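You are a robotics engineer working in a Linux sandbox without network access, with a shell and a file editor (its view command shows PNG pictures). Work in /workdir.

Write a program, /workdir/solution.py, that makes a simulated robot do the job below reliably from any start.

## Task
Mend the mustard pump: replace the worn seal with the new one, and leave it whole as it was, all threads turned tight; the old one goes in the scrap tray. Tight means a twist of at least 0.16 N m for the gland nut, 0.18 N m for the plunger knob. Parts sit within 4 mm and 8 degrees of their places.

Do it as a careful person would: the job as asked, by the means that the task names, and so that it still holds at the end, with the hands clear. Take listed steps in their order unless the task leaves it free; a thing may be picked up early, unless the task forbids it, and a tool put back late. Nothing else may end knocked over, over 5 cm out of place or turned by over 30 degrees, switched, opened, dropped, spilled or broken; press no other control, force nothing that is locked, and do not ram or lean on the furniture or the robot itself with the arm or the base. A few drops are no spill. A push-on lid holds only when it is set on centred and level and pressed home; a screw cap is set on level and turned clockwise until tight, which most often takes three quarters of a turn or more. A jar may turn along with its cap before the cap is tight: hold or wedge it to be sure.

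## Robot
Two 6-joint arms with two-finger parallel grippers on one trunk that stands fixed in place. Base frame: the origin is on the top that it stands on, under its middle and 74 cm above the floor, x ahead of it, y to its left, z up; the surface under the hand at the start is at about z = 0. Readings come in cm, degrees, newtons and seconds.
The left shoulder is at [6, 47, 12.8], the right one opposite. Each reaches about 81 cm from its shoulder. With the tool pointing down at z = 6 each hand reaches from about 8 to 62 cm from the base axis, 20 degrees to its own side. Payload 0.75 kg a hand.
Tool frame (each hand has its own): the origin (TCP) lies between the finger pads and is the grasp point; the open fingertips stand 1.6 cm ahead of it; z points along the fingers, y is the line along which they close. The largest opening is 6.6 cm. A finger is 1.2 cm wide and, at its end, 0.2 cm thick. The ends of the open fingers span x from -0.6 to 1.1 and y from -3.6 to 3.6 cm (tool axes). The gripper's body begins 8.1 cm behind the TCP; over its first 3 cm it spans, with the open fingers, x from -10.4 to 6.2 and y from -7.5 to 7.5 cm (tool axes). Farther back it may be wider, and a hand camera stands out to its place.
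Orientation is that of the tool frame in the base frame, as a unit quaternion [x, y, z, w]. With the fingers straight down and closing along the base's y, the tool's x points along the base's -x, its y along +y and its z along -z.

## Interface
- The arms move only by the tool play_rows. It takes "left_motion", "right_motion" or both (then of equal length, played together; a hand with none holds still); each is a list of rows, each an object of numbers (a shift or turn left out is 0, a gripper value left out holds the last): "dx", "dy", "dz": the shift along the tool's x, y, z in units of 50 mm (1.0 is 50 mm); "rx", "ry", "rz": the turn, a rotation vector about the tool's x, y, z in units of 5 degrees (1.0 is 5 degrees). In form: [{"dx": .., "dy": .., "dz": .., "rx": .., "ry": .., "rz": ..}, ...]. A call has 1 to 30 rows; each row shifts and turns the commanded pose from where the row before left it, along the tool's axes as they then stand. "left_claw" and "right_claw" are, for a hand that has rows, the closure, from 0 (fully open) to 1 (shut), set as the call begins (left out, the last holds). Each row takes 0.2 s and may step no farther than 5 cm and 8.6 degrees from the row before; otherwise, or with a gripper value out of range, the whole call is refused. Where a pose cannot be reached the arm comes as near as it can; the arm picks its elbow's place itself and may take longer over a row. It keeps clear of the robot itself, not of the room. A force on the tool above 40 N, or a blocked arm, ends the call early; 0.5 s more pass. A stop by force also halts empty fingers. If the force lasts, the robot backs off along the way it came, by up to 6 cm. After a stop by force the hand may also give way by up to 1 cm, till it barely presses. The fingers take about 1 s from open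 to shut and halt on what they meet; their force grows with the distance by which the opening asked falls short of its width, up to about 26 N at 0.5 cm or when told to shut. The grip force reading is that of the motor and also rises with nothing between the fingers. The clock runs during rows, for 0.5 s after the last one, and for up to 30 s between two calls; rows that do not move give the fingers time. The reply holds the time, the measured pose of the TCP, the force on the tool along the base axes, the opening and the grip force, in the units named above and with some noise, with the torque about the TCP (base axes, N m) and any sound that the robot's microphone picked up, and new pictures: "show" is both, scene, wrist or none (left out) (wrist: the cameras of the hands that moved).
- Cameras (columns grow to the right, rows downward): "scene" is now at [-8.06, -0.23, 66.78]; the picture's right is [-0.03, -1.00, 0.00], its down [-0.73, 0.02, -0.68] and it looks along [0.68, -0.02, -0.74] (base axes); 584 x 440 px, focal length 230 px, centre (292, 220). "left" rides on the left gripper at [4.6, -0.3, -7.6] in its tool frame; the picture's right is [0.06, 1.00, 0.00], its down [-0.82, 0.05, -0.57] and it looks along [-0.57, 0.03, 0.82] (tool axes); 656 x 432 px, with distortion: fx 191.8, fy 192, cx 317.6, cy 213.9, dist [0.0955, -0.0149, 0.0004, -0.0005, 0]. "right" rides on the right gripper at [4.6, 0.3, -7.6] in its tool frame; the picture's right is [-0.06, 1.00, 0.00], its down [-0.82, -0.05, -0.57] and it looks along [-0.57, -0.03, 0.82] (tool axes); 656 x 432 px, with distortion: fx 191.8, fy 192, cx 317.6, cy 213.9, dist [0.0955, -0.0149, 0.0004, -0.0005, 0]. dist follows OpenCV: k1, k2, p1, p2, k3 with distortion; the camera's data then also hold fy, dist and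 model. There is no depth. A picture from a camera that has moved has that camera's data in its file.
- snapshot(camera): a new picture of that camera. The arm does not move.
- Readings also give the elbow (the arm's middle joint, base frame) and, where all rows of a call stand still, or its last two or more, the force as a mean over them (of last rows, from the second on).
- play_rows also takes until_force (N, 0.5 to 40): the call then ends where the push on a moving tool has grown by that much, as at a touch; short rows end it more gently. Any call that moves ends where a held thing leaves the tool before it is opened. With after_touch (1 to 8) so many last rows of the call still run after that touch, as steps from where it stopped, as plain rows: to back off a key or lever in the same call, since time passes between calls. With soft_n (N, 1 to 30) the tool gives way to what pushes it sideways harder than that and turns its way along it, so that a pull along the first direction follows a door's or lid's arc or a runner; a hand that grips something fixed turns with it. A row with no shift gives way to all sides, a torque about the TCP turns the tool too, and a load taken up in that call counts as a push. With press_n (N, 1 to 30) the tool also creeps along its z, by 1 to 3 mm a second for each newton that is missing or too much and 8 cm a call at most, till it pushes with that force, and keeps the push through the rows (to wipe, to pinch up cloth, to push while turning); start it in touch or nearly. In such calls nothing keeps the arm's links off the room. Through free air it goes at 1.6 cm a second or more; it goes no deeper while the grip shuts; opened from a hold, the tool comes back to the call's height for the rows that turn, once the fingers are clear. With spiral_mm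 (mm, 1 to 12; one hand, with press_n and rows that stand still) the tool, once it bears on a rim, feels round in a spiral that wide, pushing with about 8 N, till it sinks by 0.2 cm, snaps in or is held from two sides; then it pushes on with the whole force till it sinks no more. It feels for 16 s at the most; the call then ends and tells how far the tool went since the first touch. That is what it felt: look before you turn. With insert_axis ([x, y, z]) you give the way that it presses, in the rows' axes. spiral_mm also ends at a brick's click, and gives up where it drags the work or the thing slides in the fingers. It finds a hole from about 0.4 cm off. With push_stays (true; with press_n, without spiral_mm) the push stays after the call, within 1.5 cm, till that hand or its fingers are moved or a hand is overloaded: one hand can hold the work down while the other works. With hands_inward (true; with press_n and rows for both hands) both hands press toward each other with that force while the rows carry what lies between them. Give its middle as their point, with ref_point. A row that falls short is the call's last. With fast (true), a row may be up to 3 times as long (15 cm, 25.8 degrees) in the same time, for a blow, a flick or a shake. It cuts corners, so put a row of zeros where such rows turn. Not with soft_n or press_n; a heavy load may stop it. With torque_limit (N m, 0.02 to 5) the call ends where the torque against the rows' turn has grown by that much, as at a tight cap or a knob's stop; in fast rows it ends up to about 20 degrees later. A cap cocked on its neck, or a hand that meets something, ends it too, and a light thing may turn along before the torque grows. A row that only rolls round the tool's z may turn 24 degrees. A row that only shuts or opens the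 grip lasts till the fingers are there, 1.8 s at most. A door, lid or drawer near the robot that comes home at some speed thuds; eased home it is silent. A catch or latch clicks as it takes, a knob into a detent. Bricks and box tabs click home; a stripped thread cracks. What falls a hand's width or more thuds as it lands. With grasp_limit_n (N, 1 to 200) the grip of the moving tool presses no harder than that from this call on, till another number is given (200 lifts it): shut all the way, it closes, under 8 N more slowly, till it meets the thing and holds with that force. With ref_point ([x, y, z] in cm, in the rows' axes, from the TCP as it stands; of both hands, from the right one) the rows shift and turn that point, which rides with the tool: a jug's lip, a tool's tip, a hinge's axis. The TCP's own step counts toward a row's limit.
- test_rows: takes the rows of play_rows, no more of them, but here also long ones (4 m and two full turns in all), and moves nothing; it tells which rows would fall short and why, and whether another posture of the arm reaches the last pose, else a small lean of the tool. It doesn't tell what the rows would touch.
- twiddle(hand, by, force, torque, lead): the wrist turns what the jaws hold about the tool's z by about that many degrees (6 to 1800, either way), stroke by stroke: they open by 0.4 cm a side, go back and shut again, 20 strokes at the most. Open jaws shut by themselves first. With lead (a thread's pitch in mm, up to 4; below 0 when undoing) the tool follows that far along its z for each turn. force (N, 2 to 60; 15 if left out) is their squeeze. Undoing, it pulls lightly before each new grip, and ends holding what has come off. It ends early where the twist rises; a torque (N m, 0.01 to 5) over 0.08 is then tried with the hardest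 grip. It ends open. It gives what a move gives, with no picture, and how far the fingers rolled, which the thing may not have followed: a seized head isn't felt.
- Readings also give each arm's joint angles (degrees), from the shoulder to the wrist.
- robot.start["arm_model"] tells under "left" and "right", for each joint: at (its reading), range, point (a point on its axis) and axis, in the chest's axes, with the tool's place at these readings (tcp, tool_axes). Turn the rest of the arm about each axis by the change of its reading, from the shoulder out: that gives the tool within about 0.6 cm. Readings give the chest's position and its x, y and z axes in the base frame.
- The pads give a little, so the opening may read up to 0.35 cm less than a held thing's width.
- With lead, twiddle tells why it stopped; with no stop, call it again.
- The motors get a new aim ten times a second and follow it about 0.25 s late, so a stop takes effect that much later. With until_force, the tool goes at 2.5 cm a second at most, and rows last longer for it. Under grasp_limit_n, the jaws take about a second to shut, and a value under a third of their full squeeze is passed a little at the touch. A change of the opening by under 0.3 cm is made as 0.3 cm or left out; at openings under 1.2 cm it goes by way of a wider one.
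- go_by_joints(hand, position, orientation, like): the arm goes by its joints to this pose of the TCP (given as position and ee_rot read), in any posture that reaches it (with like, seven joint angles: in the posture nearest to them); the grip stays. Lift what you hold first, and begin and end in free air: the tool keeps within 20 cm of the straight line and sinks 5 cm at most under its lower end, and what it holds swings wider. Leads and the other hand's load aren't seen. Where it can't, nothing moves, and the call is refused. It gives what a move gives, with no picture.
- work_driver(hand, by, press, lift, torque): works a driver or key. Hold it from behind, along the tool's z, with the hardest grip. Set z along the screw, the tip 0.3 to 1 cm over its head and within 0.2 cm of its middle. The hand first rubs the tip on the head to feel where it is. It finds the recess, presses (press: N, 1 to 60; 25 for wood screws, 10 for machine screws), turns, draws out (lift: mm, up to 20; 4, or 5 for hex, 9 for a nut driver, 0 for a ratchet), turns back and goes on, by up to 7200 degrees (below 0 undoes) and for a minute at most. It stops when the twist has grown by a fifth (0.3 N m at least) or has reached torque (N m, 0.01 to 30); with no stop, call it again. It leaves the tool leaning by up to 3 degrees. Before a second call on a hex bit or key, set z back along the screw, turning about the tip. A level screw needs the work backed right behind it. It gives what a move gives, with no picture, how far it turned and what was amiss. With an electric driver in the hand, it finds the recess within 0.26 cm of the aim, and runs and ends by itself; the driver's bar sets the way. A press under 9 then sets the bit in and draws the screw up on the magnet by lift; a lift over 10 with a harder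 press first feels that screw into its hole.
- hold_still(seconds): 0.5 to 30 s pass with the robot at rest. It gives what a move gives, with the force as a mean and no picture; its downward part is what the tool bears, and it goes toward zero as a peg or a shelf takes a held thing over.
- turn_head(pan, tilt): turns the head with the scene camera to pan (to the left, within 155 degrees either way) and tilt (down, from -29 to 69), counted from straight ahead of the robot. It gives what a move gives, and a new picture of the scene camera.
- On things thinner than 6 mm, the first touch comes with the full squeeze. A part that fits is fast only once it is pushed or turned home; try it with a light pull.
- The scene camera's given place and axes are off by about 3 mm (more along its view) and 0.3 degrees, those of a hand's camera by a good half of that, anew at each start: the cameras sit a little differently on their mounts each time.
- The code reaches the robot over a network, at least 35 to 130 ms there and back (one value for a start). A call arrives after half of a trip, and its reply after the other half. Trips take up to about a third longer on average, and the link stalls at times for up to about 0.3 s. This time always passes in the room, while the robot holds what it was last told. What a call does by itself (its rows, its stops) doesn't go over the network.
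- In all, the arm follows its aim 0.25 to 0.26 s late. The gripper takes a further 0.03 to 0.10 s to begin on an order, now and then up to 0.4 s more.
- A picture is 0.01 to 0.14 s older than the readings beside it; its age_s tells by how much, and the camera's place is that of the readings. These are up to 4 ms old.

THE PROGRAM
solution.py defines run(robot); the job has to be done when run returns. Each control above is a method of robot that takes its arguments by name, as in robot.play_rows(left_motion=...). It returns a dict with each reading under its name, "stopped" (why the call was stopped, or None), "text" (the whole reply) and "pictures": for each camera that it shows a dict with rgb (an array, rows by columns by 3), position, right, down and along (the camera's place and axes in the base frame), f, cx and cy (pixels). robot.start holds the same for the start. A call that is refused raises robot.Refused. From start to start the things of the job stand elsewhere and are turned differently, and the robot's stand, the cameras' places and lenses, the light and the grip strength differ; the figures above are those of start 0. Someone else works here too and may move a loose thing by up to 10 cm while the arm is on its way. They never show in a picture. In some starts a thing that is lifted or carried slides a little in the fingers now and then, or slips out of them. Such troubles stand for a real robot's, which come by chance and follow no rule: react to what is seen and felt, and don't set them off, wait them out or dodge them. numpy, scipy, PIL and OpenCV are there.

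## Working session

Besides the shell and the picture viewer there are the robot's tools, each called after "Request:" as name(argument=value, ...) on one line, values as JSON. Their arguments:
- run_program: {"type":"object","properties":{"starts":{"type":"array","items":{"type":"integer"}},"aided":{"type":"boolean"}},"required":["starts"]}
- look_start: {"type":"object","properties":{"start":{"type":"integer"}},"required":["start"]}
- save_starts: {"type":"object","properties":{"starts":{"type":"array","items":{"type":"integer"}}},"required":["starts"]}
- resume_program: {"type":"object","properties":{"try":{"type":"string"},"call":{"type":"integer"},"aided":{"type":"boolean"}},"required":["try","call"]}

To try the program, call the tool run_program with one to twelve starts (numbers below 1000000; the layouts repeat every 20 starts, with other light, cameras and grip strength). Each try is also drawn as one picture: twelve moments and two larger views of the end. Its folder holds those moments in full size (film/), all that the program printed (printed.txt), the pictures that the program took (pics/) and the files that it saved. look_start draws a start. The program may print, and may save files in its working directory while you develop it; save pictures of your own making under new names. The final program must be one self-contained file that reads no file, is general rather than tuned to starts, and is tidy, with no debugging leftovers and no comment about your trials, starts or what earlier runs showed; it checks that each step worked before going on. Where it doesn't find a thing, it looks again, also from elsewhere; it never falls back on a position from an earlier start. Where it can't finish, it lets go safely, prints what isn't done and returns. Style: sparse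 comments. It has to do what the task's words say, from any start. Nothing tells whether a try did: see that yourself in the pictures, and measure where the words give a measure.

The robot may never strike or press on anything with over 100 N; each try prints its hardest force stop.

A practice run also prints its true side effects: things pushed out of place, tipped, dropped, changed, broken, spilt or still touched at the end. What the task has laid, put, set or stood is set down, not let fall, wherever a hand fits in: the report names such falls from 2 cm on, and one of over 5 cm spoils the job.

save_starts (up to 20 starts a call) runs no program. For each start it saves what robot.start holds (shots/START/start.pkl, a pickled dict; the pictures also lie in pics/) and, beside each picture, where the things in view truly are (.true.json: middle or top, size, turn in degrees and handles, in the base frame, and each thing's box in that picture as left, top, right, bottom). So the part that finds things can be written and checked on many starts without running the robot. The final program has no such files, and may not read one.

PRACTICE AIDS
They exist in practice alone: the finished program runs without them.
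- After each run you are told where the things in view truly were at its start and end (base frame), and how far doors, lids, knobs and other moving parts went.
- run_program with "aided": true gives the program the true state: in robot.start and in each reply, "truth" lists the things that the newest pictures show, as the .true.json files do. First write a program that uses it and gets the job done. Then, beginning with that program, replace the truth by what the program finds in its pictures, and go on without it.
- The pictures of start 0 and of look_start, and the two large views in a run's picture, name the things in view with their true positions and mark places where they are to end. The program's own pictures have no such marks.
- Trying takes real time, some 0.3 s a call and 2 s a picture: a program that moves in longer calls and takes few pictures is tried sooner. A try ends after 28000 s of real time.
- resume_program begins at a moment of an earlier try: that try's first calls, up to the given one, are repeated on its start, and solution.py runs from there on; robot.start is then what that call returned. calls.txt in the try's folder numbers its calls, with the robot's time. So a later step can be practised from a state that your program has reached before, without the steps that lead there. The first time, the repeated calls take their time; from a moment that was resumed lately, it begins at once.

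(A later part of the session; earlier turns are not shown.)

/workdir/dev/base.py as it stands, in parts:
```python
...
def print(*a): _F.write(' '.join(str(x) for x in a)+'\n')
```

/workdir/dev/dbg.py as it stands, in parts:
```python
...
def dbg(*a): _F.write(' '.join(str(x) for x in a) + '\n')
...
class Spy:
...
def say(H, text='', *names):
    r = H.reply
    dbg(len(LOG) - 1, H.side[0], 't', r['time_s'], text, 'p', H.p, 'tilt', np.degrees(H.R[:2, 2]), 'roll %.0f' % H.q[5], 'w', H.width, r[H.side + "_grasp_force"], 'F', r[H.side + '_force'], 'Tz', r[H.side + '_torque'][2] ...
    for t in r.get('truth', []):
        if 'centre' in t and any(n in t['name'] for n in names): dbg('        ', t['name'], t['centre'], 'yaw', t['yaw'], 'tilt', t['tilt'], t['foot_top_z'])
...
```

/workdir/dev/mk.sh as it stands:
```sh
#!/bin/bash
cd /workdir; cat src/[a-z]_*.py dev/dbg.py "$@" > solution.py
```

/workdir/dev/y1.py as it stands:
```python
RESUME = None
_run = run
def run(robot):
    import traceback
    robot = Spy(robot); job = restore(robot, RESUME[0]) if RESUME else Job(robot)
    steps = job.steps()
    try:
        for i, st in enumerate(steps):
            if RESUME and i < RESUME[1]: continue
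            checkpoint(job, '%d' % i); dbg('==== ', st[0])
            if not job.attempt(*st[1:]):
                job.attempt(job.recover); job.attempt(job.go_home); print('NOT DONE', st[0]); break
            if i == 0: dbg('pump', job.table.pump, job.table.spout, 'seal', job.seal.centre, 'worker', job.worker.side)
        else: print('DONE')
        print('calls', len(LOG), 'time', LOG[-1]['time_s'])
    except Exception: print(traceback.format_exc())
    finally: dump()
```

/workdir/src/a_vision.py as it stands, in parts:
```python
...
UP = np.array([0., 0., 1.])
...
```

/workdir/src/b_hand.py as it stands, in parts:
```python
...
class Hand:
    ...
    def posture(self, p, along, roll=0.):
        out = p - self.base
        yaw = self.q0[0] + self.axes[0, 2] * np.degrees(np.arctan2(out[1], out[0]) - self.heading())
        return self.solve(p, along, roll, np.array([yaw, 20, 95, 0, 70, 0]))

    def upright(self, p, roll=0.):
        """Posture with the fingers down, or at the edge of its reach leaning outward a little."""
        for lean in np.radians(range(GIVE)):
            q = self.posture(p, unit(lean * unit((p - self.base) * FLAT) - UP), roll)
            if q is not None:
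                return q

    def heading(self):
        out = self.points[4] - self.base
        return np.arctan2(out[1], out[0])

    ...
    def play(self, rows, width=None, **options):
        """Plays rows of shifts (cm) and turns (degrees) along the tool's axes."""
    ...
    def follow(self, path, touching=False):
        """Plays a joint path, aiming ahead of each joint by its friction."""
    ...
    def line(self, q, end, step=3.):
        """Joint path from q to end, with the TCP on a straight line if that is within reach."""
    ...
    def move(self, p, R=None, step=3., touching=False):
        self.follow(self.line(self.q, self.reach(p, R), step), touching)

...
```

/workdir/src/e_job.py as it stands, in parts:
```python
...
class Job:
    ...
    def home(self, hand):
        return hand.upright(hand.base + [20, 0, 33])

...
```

```bash
cd /workdir; head -45 runs/036_start69/dbg.txt | cut -c1-220; grep ASTRAY runs/036_start69/dbg.txt; dev/mk.sh dev/trace.py dev/y1.py
```

```text
== checkpoint 7 call 0
====  fitting the bush
> install (bush)
 > fetch (right, bush)
  > pick (right, bush)
   > find (right, bush)
      2 t519 spot_part(view2, [17.92  3.54  0.62], 14) -> () [at [17.92  3.54  0.62] [0. 0. 1.]] T[18.7, 3.4, 0.6]/0/-76.0
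     2 t519 examine(view2) -> True s1.44 [at [17.92  3.5   0.64] [0. 0. 1.]] T[18.7, 3.4, 0.6]/0/-76.0
    2 t519 hover() -> [ 78.11  40.52  69.49  -3.57  68.53 -64.64] [at [17.92  3.5   0.64] [0. 0. 1.]] T[18.7, 3.4, 0.6]/0/-76.0
   6 touch to [17.67  3.68  1.95] err [ 0.11 -0.06 -0.02] Fz 4.3
   7 t527 close_on([17.92  3.5   0.64], [0. 0. 1.], 20) ->  [held [0.15 0.   1.23] -0] T[18.7, 3.5, 0.6]/0/-76.0 p [17.89  3.7   1.87] r -65 w 2.38 Fz 6.0 Tz 0.0
 > put_on (bush)
  10 t535 see_load(view10) -> 1.00 [held [0.2  0.   1.23] -0] T[26.7, -10.7, 23.4]/1/-2.0
  10 t535 see_pump(view10) -> Fit([28.65 -8.   -0.09] tilt [ 0. -0.] lv [10.4] share [0.91]) [held [0.2  0.   1.23] -0] T[26.7, -10.7, 23.4]/1/-2.0
  16 touch to [28.5  -8.13 21.66] err [-0.05 -0.    0.04] Fz 5.0
  17 touch to [28.5  -8.14 20.3 ] err [-0.03  0.01  0.02] Fz 5.4
  18 touch to [28.5  -8.14 18.92] err [-0.01 -0.04  0.13] Fz 2.4
  19 touch to [28.49 -8.15 17.65] err [ 0.01 -0.03 -0.03] Fz 4.5
  20 touch to [28.49 -8.15 16.23] err [ 0.01 -0.04  0.11] Fz 7.5
  21 touch to [28.49 -8.15 15.23] err [ 0.   -0.01  0.39] Fz 14.4
 23 t551 open(3.83) ->  p [28.48 -8.18 15.62] r -161 w 3.83 Fz 2.0 Tz 0.0
  26 t555 see_pump(view26) -> Fit([28.66 -8.   -0.07] tilt [0.   0.01] lv [10.4] share [0.97])
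 26 t555 on_rod() -> True [lv 13.70] T[29.5, -8.1, 14.3]/0/-3.0
== checkpoint 8 call 26
====  fitting the gland nut
> install (gland nut)
 > fetch (right, gland nut)
  > pick (right, gland nut)
   > find (right, gland nut)
     27 t558 open(5.81) ->  p [ 25.3  -11.2   25.09] r -160 w 5.83 Fz 1.2 Tz -0.01
      29 t561 spot_part(view29, [ 13.53 -17.56   2.05], 14) -> () [at [ 13.53 -17.56   2.05] [0. 0. 1.]] T[14.2, -17.5, 1.9]/0/-72.0
     29 t561 examine(view29) -> True s1.58 [at [ 13.52 -17.61   1.99] [0. 0. 1.]] T[14.2, -17.5, 1.9]/0/-72.0
    29 t561 hover() -> [  77.09    3.82  127.7    -3.57   47.02 -137.65] [at [ 13.52 -17.61   1.99] [0. 0. 1.]] T[14.2, -17.5, 1.9]/0/-72.0
   33 touch to [ 13.28 -17.78   2.69] err [-0.04 -0.06 -0.13] Fz 4.8
   34 t570 close_on([ 13.52 -17.61   1.99], [0. 0. 1.], 20) ->  [held [ 0.41 -0.    0.55] -0] T[14.2, -17.6, 1.9]/0/-72.0 p [ 13.2  -17.86   2.55] r -137 w 4.22 Fz 1.9 Tz 0.05
 > put_on (gland nut)
  37 t575 see_load(view37) -> 1.00 [held [0.44 0.01 1.55] 1] T[27.1, -10.5, 22.7]/0/-63.0
  37 t575 see_pump(view37) -> Fit([28.63 -8.02 -0.07] tilt [ 0. -0.] lv [10.4] share [0.87]) [held [0.44 0.01 1.55] 1] T[27.1, -10.5, 22.7]/0/-63.0
  43 touch to [28.32 -8.29 23.32] err [ 0.01 -0.07 -0.  ] Fz 6.1
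  44 touch to [28.34 -8.3  21.92] err [ 0.01 -0.13 -0.06] Fz 5.7
  45 touch to [28.34 -8.3  20.46] err [ 0.02 -0.16 -0.1 ] Fz 4.8
  46 touch to [28.34 -8.29 18.96] err [ 0.01 -0.2   0.71] Fz 11.2
   ! 47 play_rows stopped in row 1 (right hand): it sank and bears again, or is held from two sides; the commanded pose is now the measured one the right tool went since the first touch: [0.05, 0.25, -3.29] | stopped in 
  47 t596 feel() ->  [held [0.44 0.01 1.55] 1] T[29.5, -8.0, 14.6]/0/-62.0 p [28.39 -8.26 16.37] r -161 w 4.17 Fz -0.6 Tz 0.01
 49 t598 open(5.61) ->  p [28.39 -8.26 16.37] r -161 w 5.58 Fz -0.6 Tz 0.0
```

```bash
cd /workdir && cat > dev/y8.py <<'E'
def run(robot):
    import traceback
    robot = Spy(robot); job = Job(robot)
    try:
        for H in job.hands: H.follow(H.line(H.q, job.home(H), 4))
        H = job.hands[1]; H.range[2, 0] = 2
        for k in range(3):
            H.move(np.array([20, -15., 30])); say(H, 'before'); dbg('sag', H.sag)
            H.play([[0, 0, -1.5 - k, 0, 0, 0]]); H.aim = H.aim[0] - (1.5 + k) * UP, H.aim[1]
            far = next(q for z in np.arange(34, 20, -.1) for q in [H.posture(H.base + 49 * heading(75) + z * UP, -UP)] if q is not None)
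            end = H.upright(np.array([30, -25., 28]))
            try: H.follow(H.line(H.q, far, 2.5) + H.line(far, end, 2.5))
            except Trouble as e: dbg('trouble', e)
            say(H, 'after'); dbg('sag', H.sag)
            H.move(np.array([35, -40., 26])); say(H, 'later'); dbg('sag', H.sag)
        H.range[2, 0] = 25
        for z in (27, 28, 29, 30, 31):
            H.move(H.base + 49 * heading(75) + z * UP); say(H, 'high %d elbow %.0f' % (z, H.q[2])); dbg('sag', H.sag)
        H.move(H.base + 49 * heading(75) + 24 * UP); say(H, 'low')
    except Exception: print(traceback.format_exc())
E
dev/mk.sh dev/trace.py dev/y8.py
```

```text
(no output)
```

Request:
run_program(starts=[69], aided=true)

```text
start 69: the program ran to its end; ended at 50 s after 19 calls; force stops 0; side effects: none; picture: runs/037_start69/film.png
truly, at the start (base frame, cm): new seal middle [42.6, -33.5, 0.5], turned 122.0 degrees; return spring middle [29.5, -8.0, 17.3], turned -90.0 degrees; gland nut middle [29.5, -8.0, 13.4], turned -90.0 degrees; plunger knob middle [29.5, -8.0, 20.4], turned -90.0 degrees; scrap tray top [26.5, 20.0, 0.4], turned -90.0 degrees; mustard pump middle [27.3, -8.0, 10.4], turned -90.0 degrees; peg board middle [26.5, -32.0, 0.8], turned -90.0 degrees; scrap tray middle [26.5, 20.0, 1.3], turned -90.0 degrees; leaflet middle [62.3, -37.0, 13.3], turned -83.0 degrees
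truly, at the end (base frame, cm): new seal middle [42.6, -33.5, 0.5], turned 122.0 degrees; return spring middle [29.5, -8.0, 17.3], turned -90.0 degrees; gland nut middle [29.5, -8.0, 13.4], turned -90.0 degrees; plunger knob middle [29.5, -8.0, 20.4], turned -90.0 degrees; scrap tray top [26.5, 20.0, 0.4], turned -90.0 degrees; mustard pump middle [27.3, -8.0, 10.4], turned -90.0 degrees; scrap tray middle [26.5, 20.0, 1.3], turned -90.0 degrees; peg board middle [26.5, -32.0, 0.8], turned -90.0 degrees
Traceback (most recent call last):
  File "solution.py", line 1726, in run
    H.move(H.base + 49 * heading(75) + z * UP); say(H, 'high %d elbow %.0f' % (z, H.q[2])); dbg('sag', H.sag)
    ~~~~~~^^^^^^^^^^^^^^^^^^^^^^^^^^^^^^^^^^^^
  File "solution.py", line 1668, in _move2
    _move(s, p, *a, **k)
    ~~~~~^^^^^^^^^^^^^^^
  File "solution.py", line 534, in move
    self.follow(self.line(self.q, self.reach(p, R), step), touching)
                                  ~~~~~~~~~~^^^^^^
  File "solution.py", line 530, in reach
    raise Trouble(f'the {self.side} hand does not reach {np.round(p, 1)}')
<run_path>.Trouble: the right hand does not reach [18.7  0.3 31. ]
```

```bash
cd /workdir && cut -c1-220 runs/037*/dbg.txt
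```

```text
3 r t 9.4 before p [ 19.69 -14.71  29.56] tilt [ 0.6  -0.93] roll 67 w 6.6 0.1 F [-2.9, -10.0, -9.9] Tz 0.05
sag [ 0.16  0.   -0.03 -0.11  0.01  0.25]
   ! 5 play_rows None right hand out of reach, approached as far as the arm can: row 11 (row 11: joint 5 at its end (1 is at the shoulder); short by 1.5 cm and 7.0 degrees)
6 r t 17.1 after p [ 30.2  -24.95  27.94] tilt [-0.55  0.53] roll -1 w 6.6 0.1 F [6.8, 7.4, 5.9] Tz -0.02
sag [ 0.37  0.    0.02 -0.33  0.01  0.52]
7 r t 19.5 later p [ 35.16 -40.04  25.89] tilt [-0.21  0.28] roll -30 w 6.6 0.0 F [8.2, 2.9, 5.9] Tz -0.02
sag [ 0.37  0.    0.02 -0.52  0.01  0.66]
8 r t 23.4 before p [ 20.14 -14.94  29.48] tilt [-0.22 -1.01] roll 23 w 6.6 0.0 F [-3.8, -10.2, -8.3] Tz 0.04
sag [ 0.37  0.    0.02 -0.52  0.01  0.79]
   ! 10 play_rows None right hand out of reach, approached as far as the arm can: row 6 (row 6: joint 5 at its end (1 is at the shoulder); short by 0.5 cm and 1.0 degrees)
trouble the right hand did not get where it was sent
10 r t 26.9 after p [18.8  -2.28 30.9 ] tilt [-0.33 -0.89] roll 4 w 6.6 0.0 F [-4.3, -13.7, -9.3] Tz -0.1
sag [ 0.37  0.    0.02 -0.52  0.01  0.79]
11 ASTRAY [ 0.71  0.35 -1.12] at [ 35.71 -39.65  24.88] sag [ 0.37 -0.27  0.08 -0.58  0.01  0.79] elbow 96
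11 r t 31.3 later p [ 35.71 -39.65  24.88] tilt [-1.8   0.23] roll -57 w 6.6 0.0 F [-4.0, 0.1, 0.3] Tz -0.04
sag [ 0.37 -0.27  0.08 -0.58  0.01  0.79]
12 r t 35.1 before p [ 20.15 -14.89  29.51] tilt [ 0.15 -0.41] roll -5 w 6.6 0.0 F [-4.5, -10.5, -8.2] Tz 0.07
sag [ 0.37 -0.27 -0.27 -0.58  0.42  1.28]
   ! 14 play_rows None right hand out of reach, approached as far as the arm can: row 6 (row 6: joint 5 at its end (1 is at the shoulder); short by 2.3 cm and 0.0 degrees)
trouble the right hand did not get where it was sent
14 r t 38.7 after p [18.82 -4.08 32.9 ] tilt [-0.12 -0.41] roll -1 w 6.6 0.3 F [-4.5, -16.7, -12.6] Tz -0.05
sag [ 0.37 -0.27 -0.27 -0.58  0.42  1.28]
15 ASTRAY [ 0.82  0.68 -0.62] at [ 35.82 -39.32  25.38] sag [-0.04 -0.5   0.7  -0.61  0.42  1.12] elbow 95
15 r t 43.0 later p [ 35.82 -39.32  25.38] tilt [-1.12  0.35] roll -60 w 6.6 0.0 F [1.3, 1.0, 4.9] Tz -0.02
sag [-0.04 -0.5   0.7  -0.61  0.42  1.12]
16 r t 47.4 high 27 elbow 30 p [18.67  0.27 26.28] tilt [-0.23 -1.62] roll 0 w 6.6 0.0 F [-5.6, -20.0, -11.2] Tz 0.06
sag [-0.04 -0.5   0.7  -0.61  0.27  1.12]
17 r t 48.2 high 28 elbow 30 p [18.76  0.37 27.34] tilt [0.41 0.79] roll 1 w 6.6 0.0 F [2.4, 7.0, -0.6] Tz -0.06
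sag [-0.04 -0.8   0.7  -0.51  0.1   1.12]
18 r t 49.2 high 29 elbow 30 p [18.81  0.4  29.04] tilt [1.11 4.1 ] roll 1 w 6.6 0.2 F [2.0, 4.5, -2.6] Tz -0.07
sag [-0.04 -0.8   0.7  -0.51  0.1   1.12]
19 r t 50.3 high 30 elbow 30 p [18.74  0.44 29.94] tilt [1.43 5.99] roll 1 w 6.6 0.0 F [5.9, 22.8, 12.4] Tz -0.09
sag [-0.02 -0.8   0.7  -0.51  0.1   1.12]
```

```bash
cd /workdir && dev/mk.sh dev/trace.py dev/y1.py
```

```text
(no output)
```

Request:
run_program(starts=[69,44,62,78,80,84,85,86,87,89,91,93], aided=true)

```text
start 69: the program ran to its end; ended at 950 s after 487 calls; force stops 0; side effects: none; picture: runs/038_start69/film.png
truly, at the start (base frame, cm): new seal middle [42.6, -33.5, 0.5], turned 122.0 degrees; return spring middle [29.5, -8.0, 17.3], turned -90.0 degrees; gland nut middle [29.5, -8.0, 13.4], turned -90.0 degrees; plunger knob middle [29.5, -8.0, 20.4], turned -90.0 degrees; scrap tray top [26.5, 20.0, 0.4], turned -90.0 degrees; mustard pump middle [27.3, -8.0, 10.4], turned -90.0 degrees; peg board middle [26.5, -32.0, 0.8], turned -90.0 degrees; scrap tray middle [26.5, 20.0, 1.3], turned -90.0 degrees; leaflet middle [62.3, -37.0, 13.3], turned -83.0 degrees
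truly, at the end (base frame, cm): return spring middle [29.5, -8.0, 17.3], turned -27.0 degrees; gland nut middle [29.5, -8.1, 13.4], turned -64.0 degrees; plunger knob middle [29.5, -8.1, 20.4], turned -114.0 degrees; worn seal middle [26.4, 20.1, 0.9], turned -164.0 degrees; scrap tray top [26.5, 20.0, 0.4], turned -90.0 degrees; peg board middle [26.5, -32.0, 0.8], turned -90.0 degrees; scrap tray middle [26.5, 20.0, 1.3], turned -90.0 degrees; leaflet middle [62.3, -37.0, 13.3], turned -83.0 degrees
DONE
calls 488 time 949.8

start 44: the program ran to its end; ended at 976 s after 488 calls; force stops 0; side effects: none; picture: runs/038_start44/film.png
truly, at the start (base frame, cm): new seal middle [17.8, -15.2, 0.5], turned -150.0 degrees; return spring middle [29.5, 2.0, 17.3], turned -90.0 degrees; gland nut middle [29.5, 2.0, 13.4], turned -90.0 degrees; plunger knob middle [29.5, 2.0, 20.4], turned -90.0 degrees; scrap tray top [26.5, 30.0, 0.4], turned -90.0 degrees; mustard pump middle [27.3, 2.0, 10.4], turned -90.0 degrees; scrap tray middle [26.5, 30.0, 1.3], turned -90.0 degrees; peg board middle [26.5, -22.0, 0.8], turned -90.0 degrees; leaflet middle [46.3, -34.8, 13.3], turned -78.0 degrees
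truly, at the end (base frame, cm): return spring middle [29.1, 2.0, 17.3], turned -42.0 degrees; gland nut middle [28.9, 2.0, 13.4], turned -89.0 degrees; plunger knob middle [28.9, 2.0, 20.4], turned -106.0 degrees; worn seal middle [26.5, 29.7, 0.9], turned -28.0 degrees; scrap tray top [26.5, 30.0, 0.4], turned -90.0 degrees; leaflet middle [46.3, -34.8, 13.3], turned -78.0 degrees; scrap tray middle [26.5, 30.0, 1.3], turned -90.0 degrees; peg board middle [26.5, -22.0, 0.8], turned -90.0 degrees
DONE
calls 489 time 976.3

start 62: the program ran to its end; ended at 1006 s after 464 calls; force stops 0; side effects: none; picture: runs/038_start62/film.png
truly, at the start (base frame, cm): new seal middle [34.2, -11.4, 0.5], turned 93.0 degrees; return spring middle [29.5, 2.0, 17.3], turned -90.0 degrees; gland nut middle [29.5, 2.0, 13.4], turned -90.0 degrees; plunger knob middle [29.5, 2.0, 20.4], turned -90.0 degrees; scrap tray top [26.5, 30.0, 0.4], turned -90.0 degrees; mustard pump middle [27.3, 2.0, 10.4], turned -90.0 degrees; scrap tray middle [26.5, 30.0, 1.3], turned -90.0 degrees; peg board middle [26.5, -22.0, 0.8], turned -90.0 degrees; leaflet middle [63.1, -29.5, 13.3], turned -85.0 degrees
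truly, at the end (base frame, cm): return spring middle [29.4, 2.2, 17.3], turned -11.0 degrees; gland nut middle [29.5, 2.0, 13.4], turned -81.0 degrees; plunger knob middle [21.1, 15.8, 1.1], turned -60.0 degrees; worn seal middle [26.7, 29.6, 0.9], turned -27.0 degrees; scrap tray top [26.5, 30.0, 0.4], turned -90.0 degrees; scrap tray middle [26.5, 30.0, 1.3], turned -90.0 degrees; peg board middle [26.5, -22.0, 0.8], turned -90.0 degrees
Trouble: the spring is not on the pump
Trouble: the left hand did not get where it was sent
Trouble: the left hand did not get where it was sent
Trouble: the left hand did not get where it was sent
Trouble: the left hand did not get where it was sent
Trouble: the left hand did not get where it was sent
Trouble: the left hand did not get where it was sent
Trouble: the left hand did not get where it was sent
Trouble: the left hand did not get where it was sent
NOT DONE fitting the spring
calls 465 time 1005.9

start 78: the program ran to its end; ended at 1024 s after 509 calls; force stops 0; side effects: none; picture: runs/038_start78/film.png
truly, at the start (base frame, cm): new seal middle [21.3, -18.8, 0.5], turned -44.0 degrees; return spring middle [24.5, -8.0, 17.3], turned -90.0 degrees; gland nut middle [24.5, -8.0, 13.4], turned -90.0 degrees; plunger knob middle [24.5, -8.0, 20.4], turned -90.0 degrees; scrap tray top [21.5, 20.0, 0.4], turned -90.0 degrees; mustard pump middle [22.3, -8.0, 10.4], turned -90.0 degrees; peg board middle [21.5, -32.0, 0.8], turned -90.0 degrees; leaflet middle [56.0, -31.5, 13.3], turned -76.0 degrees; scrap tray middle [21.5, 20.0, 1.3], turned -90.0 degrees
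truly, at the end (base frame, cm): return spring middle [24.7, -7.9, 17.3], turned -30.0 degrees; gland nut middle [24.7, -8.2, 13.4], turned -60.0 degrees; plunger knob middle [24.7, -8.2, 20.4], turned -102.0 degrees; worn seal middle [22.2, 19.8, 0.9], turned -67.0 degrees; scrap tray top [21.5, 20.0, 0.4], turned -90.0 degrees; peg board middle [21.5, -32.0, 0.8], turned -90.0 degrees; leaflet middle [56.0, -31.5, 13.3], turned -76.0 degrees; scrap tray middle [21.5, 20.0, 1.3], turned -90.0 degrees
DONE
calls 510 time 1023.5

start 80: the program ran to its end; ended at 1020 s after 516 calls; force stops 0; side effects: none; picture: runs/038_start80/film.png
truly, at the start (base frame, cm): new seal middle [36.1, -32.2, 0.5], turned -52.0 degrees; return spring middle [29.5, -3.0, 17.3], turned -90.0 degrees; gland nut middle [29.5, -3.0, 13.4], turned -90.0 degrees; plunger knob middle [29.5, -3.0, 20.4], turned -90.0 degrees; scrap tray top [26.5, 25.0, 0.4], turned -90.0 degrees; mustard pump middle [27.3, -3.0, 10.4], turned -90.0 degrees; peg board middle [26.5, -27.0, 0.8], turned -90.0 degrees; scrap tray middle [26.5, 25.0, 1.3], turned -90.0 degrees; leaflet middle [60.4, -23.6, 13.3], turned -98.0 degrees
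truly, at the end (base frame, cm): return spring middle [29.7, -3.0, 17.3], turned -29.0 degrees; gland nut middle [29.6, -3.2, 13.4], turned -56.0 degrees; plunger knob middle [29.6, -3.2, 20.4], turned -107.0 degrees; worn seal middle [27.2, 25.4, 0.9], turned -26.0 degrees; scrap tray top [26.5, 25.0, 0.4], turned -90.0 degrees; peg board middle [26.5, -27.0, 0.8], turned -90.0 degrees; scrap tray middle [26.5, 25.0, 1.3], turned -90.0 degrees
DONE
calls 517 time 1020.1

start 84: the program ran to its end; ended at 1071 s after 514 calls; force stops 0; side effects: none; picture: runs/038_start84/film.png
truly, at the start (base frame, cm): new seal middle [17.8, -15.2, 0.5], turned -150.0 degrees; return spring middle [29.5, 2.0, 17.3], turned -90.0 degrees; gland nut middle [29.5, 2.0, 13.4], turned -90.0 degrees; plunger knob middle [29.5, 2.0, 20.4], turned -90.0 degrees; scrap tray top [26.5, 30.0, 0.4], turned -90.0 degrees; mustard pump middle [27.3, 2.0, 10.4], turned -90.0 degrees; leaflet middle [46.3, -34.8, 13.3], turned -78.0 degrees; scrap tray middle [26.5, 30.0, 1.3], turned -90.0 degrees; peg board middle [26.5, -22.0, 0.8], turned -90.0 degrees
truly, at the end (base frame, cm): return spring middle [29.4, 2.3, 17.3], turned -39.0 degrees; gland nut middle [29.5, 2.0, 13.4], turned -60.0 degrees; plunger knob middle [34.1, 17.1, 2.1], turned 30.0 degrees; worn seal middle [26.7, 30.1, 0.9], turned -30.0 degrees; scrap tray top [26.6, 30.0, 0.4], turned -90.0 degrees; leaflet middle [46.3, -34.8, 13.3], turned -78.0 degrees; scrap tray middle [26.6, 30.0, 1.3], turned -90.0 degrees; peg board middle [26.5, -22.0, 0.8], turned -90.0 degrees
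Trouble: the plunger knob is not seen on the pump
Trouble: the left hand did not get where it was sent
Trouble: the left hand did not get where it was sent
Trouble: the left hand did not get where it was sent
Trouble: the left hand did not get where it was sent
Trouble: the left hand did not get where it was sent
Trouble: the left hand did not get where it was sent
Trouble: the left hand did not get where it was sent
NOT DONE fitting the plunger knob
calls 515 time 1071.3

start 85: the program ran to its end; ended at 976 s after 481 calls; force stops 0; side effects: none; picture: runs/038_start85/film.png
truly, at the start (base frame, cm): new seal middle [20.4, -27.4, 1.3], turned -35.0 degrees; return spring middle [29.5, -8.0, 17.3], turned -90.0 degrees; gland nut middle [29.5, -8.0, 13.4], turned -90.0 degrees; plunger knob middle [29.5, -8.0, 20.4], turned -90.0 degrees; scrap tray top [26.5, 20.0, 0.4], turned -90.0 degrees; mustard pump middle [27.3, -8.0, 10.4], turned -90.0 degrees; peg board middle [22.6, -30.3, 0.8], turned -80.0 degrees; leaflet middle [45.0, -39.1, 13.3], turned -88.0 degrees; scrap tray middle [26.5, 20.0, 1.3], turned -90.0 degrees
truly, at the end (base frame, cm): return spring middle [29.6, -7.9, 17.3], turned -11.0 degrees; gland nut middle [29.7, -8.1, 13.4], turned -47.0 degrees; plunger knob middle [29.7, -8.1, 20.4], turned -116.0 degrees; worn seal middle [25.6, 20.4, 0.9], turned -85.0 degrees; scrap tray top [26.5, 20.0, 0.4], turned -90.0 degrees; leaflet middle [45.0, -39.1, 13.3], turned -88.0 degrees; peg board middle [22.6, -30.3, 0.8], turned -80.0 degrees; scrap tray middle [26.5, 20.0, 1.3], turned -90.0 degrees
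DONE
calls 482 time 976.4

start 86: the program ran to its end; ended at 1077 s after 527 calls; force stops 0; side effects: none; picture: runs/038_start86/film.png
truly, at the start (base frame, cm): new seal middle [34.7, -3.4, 0.5], turned -117.0 degrees; return spring middle [24.5, 2.0, 17.3], turned -90.0 degrees; gland nut middle [24.5, 2.0, 13.4], turned -90.0 degrees; plunger knob middle [24.5, 2.0, 20.4], turned -90.0 degrees; scrap tray top [21.5, 30.0, 0.4], turned -90.0 degrees; mustard pump middle [22.3, 2.0, 10.4], turned -90.0 degrees; scrap tray middle [21.5, 30.0, 1.3], turned -90.0 degrees; leaflet middle [52.2, -29.9, 13.3], turned -105.0 degrees; peg board middle [21.5, -22.0, 0.8], turned -90.0 degrees
truly, at the end (base frame, cm): return spring middle [24.7, 1.8, 17.3], turned -15.0 degrees; gland nut middle [24.5, 2.0, 13.4], turned -56.0 degrees; plunger knob middle [24.5, 2.0, 20.4], turned -95.0 degrees; worn seal middle [21.6, 30.3, 0.9], turned -17.0 degrees; scrap tray top [21.5, 30.0, 0.4], turned -90.0 degrees; scrap tray middle [21.5, 30.0, 1.3], turned -90.0 degrees; leaflet middle [52.2, -29.9, 13.3], turned -105.0 degrees; peg board middle [21.5, -22.0, 0.8], turned -90.0 degrees
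DONE
calls 528 time 1076.8

start 87: the program ran to its end; ended at 600 s after 282 calls; force stops 2, the hardest at 48 N; side effects: none; picture: runs/038_start87/film.png
truly, at the start (base frame, cm): new seal middle [22.8, -29.5, 0.5], turned 41.0 degrees; return spring middle [29.5, 2.0, 17.3], turned -90.0 degrees; gland nut middle [29.5, 2.0, 13.4], turned -90.0 degrees; plunger knob middle [29.5, 2.0, 20.4], turned -90.0 degrees; scrap tray top [26.5, 30.0, 0.4], turned -90.0 degrees; mustard pump middle [27.3, 2.0, 10.4], turned -90.0 degrees; scrap tray middle [26.5, 30.0, 1.3], turned -90.0 degrees; peg board middle [26.5, -22.0, 0.8], turned -90.0 degrees; leaflet middle [62.4, -27.9, 13.3], turned -88.0 degrees
truly, at the end (base frame, cm): new seal middle [13.9, 4.7, 0.5], turned 106.0 degrees; guide bush middle [46.6, 16.8, 0.6], turned -85.0 degrees; return spring middle [37.7, 16.8, 2.0], turned -89.0 degrees; gland nut middle [14.9, 15.2, 1.9], turned -61.0 degrees; plunger knob middle [24.2, 17.0, 1.1], turned -50.0 degrees; worn seal middle [26.4, 29.5, 0.9], turned -25.0 degrees; scrap tray top [26.6, 30.0, 0.4], turned -90.0 degrees; scrap tray middle [26.6, 30.0, 1.3], turned -90.0 degrees; peg board middle [26.5, -22.0, 0.8], turned -90.0 degrees
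Trouble: the left arm was stopped: stopped in row 4 (left hand): the force on the tool passed its limit at 40 N (the readings are from after the stop); the commanded pose is now the measured one
Trouble: the left arm was stopped: stopped in row 2 (left hand): the force on the tool passed its limit at 48 N (the readings are from after the stop); the commanded pose is now the measured one
Trouble: the left hand did not get where it was sent
Trouble: the left hand did not get where it was sent
Trouble: the left hand did not get where it was sent
Trouble: the left hand did not get where it was sent
Trouble: the left hand did not get where it was sent
Trouble: the left hand did not get where it was sent
NOT DONE fitting the new seal
calls 283 time 599.8

start 89: the program ran to its end; ended at 958 s after 477 calls; force stops 0; side effects: none; picture: runs/038_start89/film.png
truly, at the start (base frame, cm): new seal middle [42.6, -33.5, 0.5], turned 122.0 degrees; return spring middle [29.5, -8.0, 17.3], turned -90.0 degrees; gland nut middle [29.5, -8.0, 13.4], turned -90.0 degrees; plunger knob middle [29.5, -8.0, 20.4], turned -90.0 degrees; scrap tray top [26.5, 20.0, 0.4], turned -90.0 degrees; peg board middle [26.5, -32.0, 0.8], turned -90.0 degrees; mustard pump middle [27.3, -8.0, 10.4], turned -90.0 degrees; leaflet middle [62.3, -37.0, 13.3], turned -83.0 degrees; scrap tray middle [26.5, 20.0, 1.3], turned -90.0 degrees
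truly, at the end (base frame, cm): return spring middle [29.6, -7.9, 17.3], turned -28.0 degrees; gland nut middle [29.5, -8.0, 13.4], turned -61.0 degrees; plunger knob middle [29.5, -8.0, 20.4], turned -108.0 degrees; worn seal middle [27.2, 20.0, 0.9], turned -91.0 degrees; scrap tray top [26.5, 20.0, 0.4], turned -90.0 degrees; peg board middle [26.5, -32.0, 0.8], turned -90.0 degrees; scrap tray middle [26.5, 20.0, 1.3], turned -90.0 degrees; leaflet middle [62.3, -37.0, 13.3], turned -83.0 degrees
DONE
calls 478 time 958.2

start 91: the program ran to its end; ended at 974 s after 491 calls; force stops 0; side effects: none; picture: runs/038_start91/film.png
truly, at the start (base frame, cm): new seal middle [5.2, -16.3, 0.5], turned 119.0 degrees; return spring middle [29.5, -3.0, 17.3], turned -90.0 degrees; gland nut middle [29.5, -3.0, 13.4], turned -90.0 degrees; plunger knob middle [29.5, -3.0, 20.4], turned -90.0 degrees; scrap tray top [26.5, 25.0, 0.4], turned -90.0 degrees; mustard pump middle [27.3, -3.0, 10.4], turned -90.0 degrees; peg board middle [26.5, -27.0, 0.8], turned -90.0 degrees; scrap tray middle [26.5, 25.0, 1.3], turned -90.0 degrees
truly, at the end (base frame, cm): return spring middle [29.7, -2.9, 17.3], turned -12.0 degrees; gland nut middle [29.6, -3.2, 13.4], turned -51.0 degrees; plunger knob middle [29.6, -3.2, 20.4], turned -101.0 degrees; worn seal middle [26.4, 24.2, 0.9], turned 14.0 degrees; scrap tray top [26.5, 25.0, 0.4], turned -90.0 degrees; peg board middle [26.5, -27.0, 0.8], turned -90.0 degrees; scrap tray middle [26.5, 25.0, 1.3], turned -90.0 degrees; leaflet middle [59.7, -32.2, 13.3], turned -73.0 degrees
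DONE
calls 492 time 974.4

start 93: the program ran to its end; ended at 974 s after 490 calls; force stops 0; side effects: none; picture: runs/038_start93/film.png
truly, at the start (base frame, cm): new seal middle [6.2, -23.8, 0.5], turned -179.0 degrees; return spring middle [24.5, -8.0, 17.3], turned -90.0 degrees; gland nut middle [24.5, -8.0, 13.4], turned -90.0 degrees; plunger knob middle [24.5, -8.0, 20.4], turned -90.0 degrees; scrap tray top [21.5, 20.0, 0.4], turned -90.0 degrees; mustard pump middle [22.3, -8.0, 10.4], turned -90.0 degrees; peg board middle [21.5, -32.0, 0.8], turned -90.0 degrees; leaflet middle [43.1, -46.5, 13.3], turned -110.0 degrees; scrap tray middle [21.5, 20.0, 1.3], turned -90.0 degrees
truly, at the end (base frame, cm): return spring middle [24.7, -7.8, 17.3], turned -22.0 degrees; gland nut middle [24.6, -8.0, 13.4], turned -62.0 degrees; plunger knob middle [24.6, -8.0, 20.4], turned -126.0 degrees; worn seal middle [22.0, 20.2, 0.9], turned 27.0 degrees; scrap tray top [21.5, 20.0, 0.4], turned -90.0 degrees; leaflet middle [43.1, -46.5, 13.3], turned -110.0 degrees; peg board middle [21.5, -32.0, 0.8], turned -90.0 degrees; scrap tray middle [21.5, 20.0, 1.3], turned -90.0 degrees
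DONE
calls 491 time 974.2
```

```bash
cd /workdir; awk '/==== +fitting the spring/{f=1} f' runs/038_start62/dbg.txt | cut -c1-230 | head -60
```

```text
====  fitting the spring
> install (spring)
 > fetch (left, spring)
  > pick (left, spring)
   > find (left, spring)
     401 t830 open(3.65) ->  p [28.84  2.72 24.37] r 88 w 3.67 Fz -8.8 Tz -0.04
     402 ASTRAY [ 2.69 -1.44  1.61] at [40.23 15.95 11.05] sag [-0.98  3.46 -6.99  0.59  2.8  -1.45] elbow 82
      403 t835 spot_part(view403, [37.3  17.21  1.89], 14) -> () [at [37.3  17.21  1.89] [0. 0. 1.]] T[37.5, 17.4, 2.0]/0/-89.0
     403 t835 examine(view403) -> True s1.55 [at [37.29 17.23  1.93] [0. 0. 1.]] T[37.5, 17.4, 2.0]/0/-89.0
     404 ASTRAY [ 0.34  0.07 -1.22] at [37.88 17.47  8.26] sag [-0.83  1.55 -6.1   0.8   2.29 -1.45] elbow 90
      405 t839 spot_part(view405, [37.29 17.23  1.93], 14) -> () [at [37.29 17.23  1.93] [0. 0. 1.]] T[37.5, 17.4, 2.0]/0/-89.0
     405 t839 examine(view405) -> True s1.61 [at [37.32 17.21  1.91] [0. 0. 1.]] T[37.5, 17.4, 2.0]/0/-89.0
    405 t839 hover() -> [43.38 23.94 96.79 -1.69 59.2  78.11] [at [37.32 17.21  1.91] [0. 0. 1.]] T[37.5, 17.4, 2.0]/0/-89.0
   409 touch to [37.56 17.39  2.56] err [ 0.04 -0.03 -0.11] Fz 3.3
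   410 t848 close_on([37.32 17.21  1.91], [0. 0. 1.], 20) ->  [held [0.32 0.   0.37] 0] T[37.5, 17.4, 2.0]/0/-89.0 p [37.58 17.39  2.28] r 78 w 2.11 Fz 3.1 Tz 0.0
 > put_on (spring)
  413 t854 see_load(view413) -> 0.96 [held [0.28 0.05 0.47] 0] T[27.7, 6.0, 24.4]/1/-26.0
  413 t854 see_pump(view413) -> Fit([29.3   1.96 -0.06] tilt [-0.07  0.16] lv [10.4  11.52] share [0.96 1.  ]) [held [0.28 0.05 0.47] 0] T[27.7, 6.0, 24.4]/1/-26.0
  421 touch to [29.3   2.28 22.24] err [ 0.19 -0.36 -0.32] Fz 8.4
  422 touch to [29.29  2.25 20.52] err [ 0.16 -0.35  1.35] Fz 15.3
   ! 423 play_rows stopped in row 1 (left hand): it sank and bears again, or is held from two sides; the commanded pose is now the measured one the left tool went since the first touch: [-0.05, 0.14, -2.24] | stopped in row 1 (lef
  423 t880 feel() ->  [held [0.28 0.05 0.47] 0] T[29.7, 1.8, 19.5]/10/-12.0 p [29.39  2.03 19.62] r 159 w 2.01 Fz -3.0 Tz -0.01
  424 touch to [29.31  2.34 18.22] err [ 0.01 -0.24  0.55] Fz 4.2
  425 touch to [29.29  2.3  17.41] err [ 0.08 -0.27  0.83] Fz 6.4
   ! 426 play_rows None the left tool went since the first touch: [-0.22, 0.09, -0.32]
  426 t900 feel() ->  [held [0.28 0.05 0.47] 0] T[29.4, 2.2, 17.3]/0/-11.0 p [29.17  2.09 17.2 ] r 160 w 2.0 Fz -3.4 Tz 0.01
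 428 t903 open(3.45) ->  p [29.23  2.18 17.23] r 160 w 3.5 Fz -3.6 Tz -0.03
 429 ASTRAY [-0.76  1.5  -2.73] at [28.53  3.49 21.87] sag [ -1.33  12.62 -33.61   0.39  15.57  -1.28] elbow 47
  430 ASTRAY [ 0.43 -0.37  2.11] at [29.06  6.08 27.11] sag [ -1.33  11.04 -26.41   0.39  11.57  -1.28] elbow 46
  431 t907 see_pump(view431) -> Fit([29.39  1.98 -0.05] tilt [-0.17  0.02] lv [10.4  11.52] share [0.9 1. ])
 431 t907 on_rod() -> False [lv 15.30] T[29.4, 2.2, 17.3]/0/-11.0
!! install: the spring is not on the pump
> recover ()
 > survey ()
 !! survey: the left hand did not get where it was sent
!! recover: the left hand did not get where it was sent
> recover ()
 > survey ()
  435 ASTRAY [0.46 0.6  2.24] at [26.46 47.6  35.24] sag [ -0.59   9.77 -20.76   0.84   8.82   0.06] elbow 89
> install (spring)
 > fetch (left, spring)
  > pick (left, spring)
   > find (left, spring)
    > survey ()
    437 t921 spot_part(view437, [29.54  1.63 -0.  ]) -> () [at None [0. 0. 1.]] T[29.4, 2.2, 17.3]/0/-11.0
    !! on_rod: the left hand did not get where it was sent
   !! find: the left hand did not get where it was sent
  !! pick: the left hand did not get where it was sent
 !! fetch: the left hand did not get where it was sent
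!! install: the left hand did not get where it was sent
> recover ()
 > survey ()
  441 ASTRAY [0.82 2.86 4.98] at [26.82 49.86 37.98] sag [ 6.71  5.83 -8.12  0.84  2.65  6.92] elbow 82
> install (spring)
 > fetch (left, spring)
  > pick (left, spring)
   > find (left, spring)
    > survey ()
    443 t941 spot_part(view443, [29.52  1.65 -0.  ]) -> () [at None [0. 0. 1.]] T[29.4, 2.2, 17.3]/0/-11.0
    !! on_rod: the left hand did not get where it was sent
```

```bash
cd /workdir && awk '/==== +fitting the plunger/{f=1} f' runs/038_start84/dbg.txt | cut -c1-230 | head -50; echo; echo -----; awk '/==== +fitting the new/{f=1} f' runs/038_start87/dbg.txt | cut -c1-260 | head -70
```

```text
====  fitting the plunger knob
> install (plunger knob)
 > fetch (left, plunger knob)
  > pick (left, plunger knob)
   > find (left, plunger knob)
     408 t808 open(5.63) ->  p [29.26  5.92 25.98] r 160 w 5.63 Fz 0.2 Tz -0.02
     409 ASTRAY [ 0.91 -4.75  0.84] at [20.47  9.59  7.69] sag [-0.9   1.27 -4.04 -0.76  3.79 -3.82] elbow 101
      410 t812 spot_part(view410, [19.58 14.03  1.  ], 14) -> () [at [19.58 14.03  1.  ] [0. 0. 1.]] T[19.5, 14.0, 1.1]/0/-61.0
     410 t812 examine(view410) -> True s1.51 [at [19.57 13.98  0.86] [0. 0. 1.]] T[19.5, 14.0, 1.1]/0/-61.0
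     411 ASTRAY [-0.27 -0.12 -1.25] at [19.28 14.17  5.47] sag [-1.38  1.02 -3.77 -0.76  3.79 -3.89] elbow 112
      412 t818 spot_part(view412, [19.57 13.98  0.86], 14) -> () [at [19.57 13.98  0.86] [0. 0. 1.]] T[19.5, 14.0, 1.1]/0/-61.0
     412 t818 examine(view412) -> True s1.76 [at [19.61 13.99  1.07] [0. 0. 1.]] T[19.5, 14.0, 1.1]/0/-61.0
    412 t818 hover() -> [ 68.45  12.64 116.48  -2.73  51.5  155.21] [at [19.61 13.99  1.07] [0. 0. 1.]] T[19.5, 14.0, 1.1]/0/-61.0
   419 touch to [19.6  14.31  2.03] err [ 0.02 -0.08 -0.01] Fz 4.6
   420 t831 close_on([19.61 13.99  1.07], [0. 0. 1.], 20) ->  [held [ 0.24 -0.    0.84] -0] T[19.4, 14.0, 1.1]/0/-61.0 p [19.57 14.23  1.91] r 156 w 4.12 Fz 5.6 Tz -0.03
 > put_on (plunger knob)
  422 ASTRAY [-0.18  2.54  0.23] at [28.7   9.12 24.43] sag [ -0.53   3.5  -11.03  -0.87   5.82  -3.9 ] elbow 63
  423 t836 see_load(view423) -> 0.94 [held [ 0.31 -0.    0.78] 1] T[28.6, 8.7, 23.6]/0/-49.0
  423 t836 see_pump(view423) -> Fit([29.73  2.14 -0.  ] tilt [-0.11  0.06] lv [10.4  11.47] share [0.94 1.  ]) [held [ 0.31 -0.    0.78] 1] T[28.6, 8.7, 23.6]/0/-49.0
  431 touch to [29.63  2.45 21.62] err [ 0.3  -0.25  1.45] Fz 7.2
   ! 432 play_rows stopped in row 1 (left hand): it sank and bears again, or is held from two sides; the commanded pose is now the measured one the left tool went since the first touch: [-0.04, -0.65, -1.35] | stopped in row 1 (le
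  432 t860 feel() ->  [held [ 0.31 -0.    0.78] 1] T[29.9, 0.7, 20.8]/65/-19.0 p [29.9   1.53 21.39] r 163 w 4.07 Fz -5.0 Tz 0.0
   ! 434 play_rows None heard: thud
 434 t862 open(5.43) ->  p [29.89  1.56 21.4 ] r 163 w 5.48 Fz -3.3 Tz -0.01
 > screw_on (plunger knob)
   !! see_pump: the plunger knob is not seen on the pump
  !! stroke: the plunger knob is not seen on the pump
 !! screw_on: the plunger knob is not seen on the pump
!! install: the plunger knob is not seen on the pump
> recover ()
 437 ASTRAY [-0.42  0.76 -1.98] at [29.47  2.31 22.62] sag [ -0.1   11.69 -31.48  -1.13  16.18  -4.2 ] elbow 48
 > survey ()
 !! survey: the left hand did not get where it was sent
!! recover: the left hand did not get where it was sent
> recover ()
 > survey ()
  440 ASTRAY [0.7  0.26 1.87] at [26.7  47.26 34.87] sag [ -0.1   10.01 -26.31  -0.38  13.82  -3.93] elbow 90
> install (plunger knob)
 > fetch (left, plunger knob)
  > pick (left, plunger knob)
   > find (left, plunger knob)
    > survey ()
    442 t879 spot_part(view442, [29.96  2.05  0.  ]) -> ([ 17.1  -11.61   0.95]) [at None [0. 0. 1.]] T[16.4, -11.5, 1.1]/180/40.0
     443 t882 open(5.63) ->  p [ 25.84 -46.74  33.28] r 0 w 5.65 Fz -3.4 Tz 0.0
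      445 t890 spot_part(view445, [ 17.1  -11.61   0.95], 14) -> ([ 16.54 -11.69   0.95]) [at [ 17.1  -11.61   0.95] [0. 0. 1.]] T[16.4, -11.5, 1.1]/180/40.0
     445 t890 examine(view445) -> True s1.88 [at [ 16.53 -11.68   1.46] [-0. -0. -1.]] T[16.4, -11.5, 1.1]/180/40.0
      448 t902 spot_part(view448, [ 16.53 -11.68   1.46], 14) -> ([ 16.91 -11.57   0.95]) [at [ 16.53 -11.68   1.46] [-0. -0. -1.]] T[16.4, -11.5, 1.1]/180/40.0
     448 t902 examine(view448) -> True s1.88 [at [ 16.57 -11.64   1.14] [-0. -0. -1.]] T[16.4, -11.5, 1.1]/180/40.0
    448 t902 hover() -> [ 93.45  12.87 127.73 -55.57  45.21 -59.9 ] [at [ 16.57 -11.64   1.14] [-0. -0. -1.]] T[16.4, -11.5, 1.1]/180/40.0
   452 touch to [ 15.79 -11.9    1.74] err [ 0.03 -0.12 -0.03] Fz 3.9

-----
====  fitting the new seal
> install (new seal)
 > fetch (left, new seal)
  > pick (left, new seal)
   > find (left, new seal)
     214 t412 open(4.23) ->  p [ 26.27 -46.98  32.98] r -1 w 4.19 Fz -3.2 Tz -0.01
      217 t421 spot_part(view217, [ 23.22 -29.38   0.5 ], 14) -> ([ 22.33 -29.4    0.5 ]) [at [ 23.22 -29.38   0.5 ] [0. 0. 1.]] T[22.8, -29.5, 0.5]/0/41.0
     217 t421 examine(view217) -> True s1.62 [at [ 22.34 -29.34   0.39] [0. 0. 1.]] T[22.8, -29.5, 0.5]/0/41.0
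    217 t421 hover() -> [ 49.11  -5.02 140.44  -1.77  42.32 -39.28] [at [ 22.34 -29.34   0.39] [0. 0. 1.]] T[22.8, -29.5, 0.5]/0/41.0
   221 touch to [ 22.33 -29.04   1.8 ] err [ 0.14 -0.05 -0.  ] Fz 4.8
   222 t430 close_on([ 22.34 -29.34   0.39], [0. 0. 1.], 10) ->  [held [0.17 0.   1.31] 0] T[23.0, -29.5, 0.5]/0/43.0 p [ 22.45 -29.16   1.7 ] r -38 w 2.44 Fz 4.4 Tz -0.05
  > set_down (right, [20])
   223 t431 stance([20]) -> [ 81.74  41.63  66.62  -1.76  69.49 -66.64] [held [0.17 0.   1.31] 0] T[23.2, -29.3, 4.9]/1/43.0
   225 t445 see_load(view225) -> 1.00 [held [ 0.05 -0.04  1.54] 1] T[14.5, 4.6, 4.0]/1/104.0
   231 touch to [14.93  4.99  1.76] err [-0.77  0.37  1.12] Fz 28.0
   233 t456 open(4.23) ->  p [13.88  5.13  1.86] r -69 w 4.22 Fz 0.3 Tz 0.11
   234 ASTRAY [ 1.5  -0.77 -1.51] at [15.38  4.36  4.35] sag [-0.88 -0.82  0.18  0.84  0.18 -0.5 ] elbow 64
    235 t458 spot_part(view235, [13.93  5.15  0.31], 14) -> ([14.06  5.11  0.5 ]) [at [13.93  5.15  0.31] [0. 0. 1.]] T[13.9, 4.7, 0.5]/0/106.0
   235 t458 examine(view235) -> True s1.66 [at [14.02  5.12  0.45] [0. 0. 1.]] T[13.9, 4.7, 0.5]/0/106.0
  > pick (left, new seal)
   > find (left, new seal)
      240 t478 spot_part(view240, [14.02  5.12  0.45], 14) -> ([14.03  5.04  0.5 ]) [at [14.02  5.12  0.45] [0. 0. 1.]] T[13.9, 4.7, 0.5]/0/106.0
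     240 t478 examine(view240) -> True s1.78 [at [14.02  5.06  0.48] [0. 0. 1.]] T[13.9, 4.7, 0.5]/0/106.0
    240 t478 hover() -> [ 78.94  23.51  99.32   0.42  57.19 152.03] [at [14.02  5.06  0.48] [0. 0. 1.]] T[13.9, 4.7, 0.5]/0/106.0
   241 ASTRAY [-0.53 -1.2   0.94] at [13.59  4.15  4.42] sag [-0.84 -0.    0.64  0.43  0.14 -0.3 ] elbow 96
   ! 243 play_rows stopped in row 4 (left hand): the force on the tool passed its limit at 40 N (the readings are from after the stop); the commanded pose is now the measured one stopped in row 4 (left hand): the force on the tool passed its limit at 40 N (the
  !! pick: the left arm was stopped: stopped in row 4 (left hand): the force on the tool passed its limit at 40 N (the readings are from after the stop); the commanded pose is now the measured one
 !! fetch: the left arm was stopped: stopped in row 4 (left hand): the force on the tool passed its limit at 40 N (the readings are from after the stop); the commanded pose is now the measured one
!! install: the left arm was stopped: stopped in row 4 (left hand): the force on the tool passed its limit at 40 N (the readings are from after the stop); the commanded pose is now the measured one
> recover ()
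 > survey ()
  247 ASTRAY [ 0.62  0.33 -2.33] at [26.62 47.33 30.67] sag [ 3.64  1.62 -1.89 -4.58  2.2   4.79] elbow 99
> install (new seal)
 > fetch (left, new seal)
  > pick (left, new seal)
   > find (left, new seal)
     250 ASTRAY [-2.15 -1.79  1.55] at [11.97  3.56  7.44] sag [-1.77  1.62 -0.48  1.29  1.92  0.76] elbow 94
      251 t506 spot_part(view251, [14.02  5.06  0.48], 14) -> ([14.07  5.07  0.5 ]) [at [14.02  5.06  0.48] [0. 0. 1.]] T[13.9, 4.7, 0.5]/0/106.0
     251 t506 examine(view251) -> True s1.75 [at [14.06  5.09  0.47] [0. 0. 1.]] T[13.9, 4.7, 0.5]/0/106.0
      253 t510 spot_part(view253, [14.06  5.09  0.47], 14) -> ([13.99  5.03  0.5 ]) [at [14.06  5.09  0.47] [0. 0. 1.]] T[13.9, 4.7, 0.5]/0/106.0
     253 t510 examine(view253) -> True s1.71 [at [14.    5.09  0.45] [0. 0. 1.]] T[13.9, 4.7, 0.5]/0/106.0
    253 t510 hover() -> [ 78.97  23.5   99.41   0.42  57.11 152.05] [at [14.    5.09  0.45] [0. 0. 1.]] T[13.9, 4.7, 0.5]/0/106.0
   254 ASTRAY [ 0.05 -0.79  1.34] at [14.15  4.59  4.8 ] sag [-1.77  2.11  1.81  1.29  1.33 -0.86] elbow 97
   ! 256 play_rows stopped in row 2 (left hand): the force on the tool passed its limit at 48 N (the readings are from after the stop); the commanded pose is now the measured one stopped in row 2 (left hand): the force on the tool passed its limit at 48 N (the
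  !! pick: the left arm was stopped: stopped in row 2 (left hand): the force on the tool passed its limit at 48 N (the readings are from after the stop); the commanded pose is now the measured one
 !! fetch: the left arm was stopped: stopped in row 2 (left hand): the force on the tool passed its limit at 48 N (the readings are from after the stop); the commanded pose is now the measured one
!! install: the left arm was stopped: stopped in row 2 (left hand): the force on the tool passed its limit at 48 N (the readings are from after the stop); the commanded pose is now the measured one
> recover ()
 > survey ()
  260 ASTRAY [-1.19  0.86 -3.95] at [24.81 47.86 29.05] sag [ 9.72  4.28 -5.72 -7.84  2.08  8.52] elbow 104
> install (new seal)
 > fetch (left, new seal)
  > pick (left, new seal)
   > find (left, new seal)
    !! hover: the left hand did not get where it was sent
   !! find: the left hand did not get where it was sent
  !! pick: the left hand did not get where it was sent
 !! fetch: the left hand did not get where it was sent
!! install: the left hand did not get where it was sent
> recover ()
 > survey ()
 !! survey: the left hand did not get where it was sent
!! recover: the left hand did not get where it was sent
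> recover ()
 > survey ()
  267 ASTRAY [-0.04  1.5   0.31] at [25.96 48.5  33.31] sag [14.55  3.21 -4.24 -8.09  0.57 12.03] elbow 94
> install (new seal)
 > fetch (left, new seal)
  > pick (left, new seal)
   > find (left, new seal)
```

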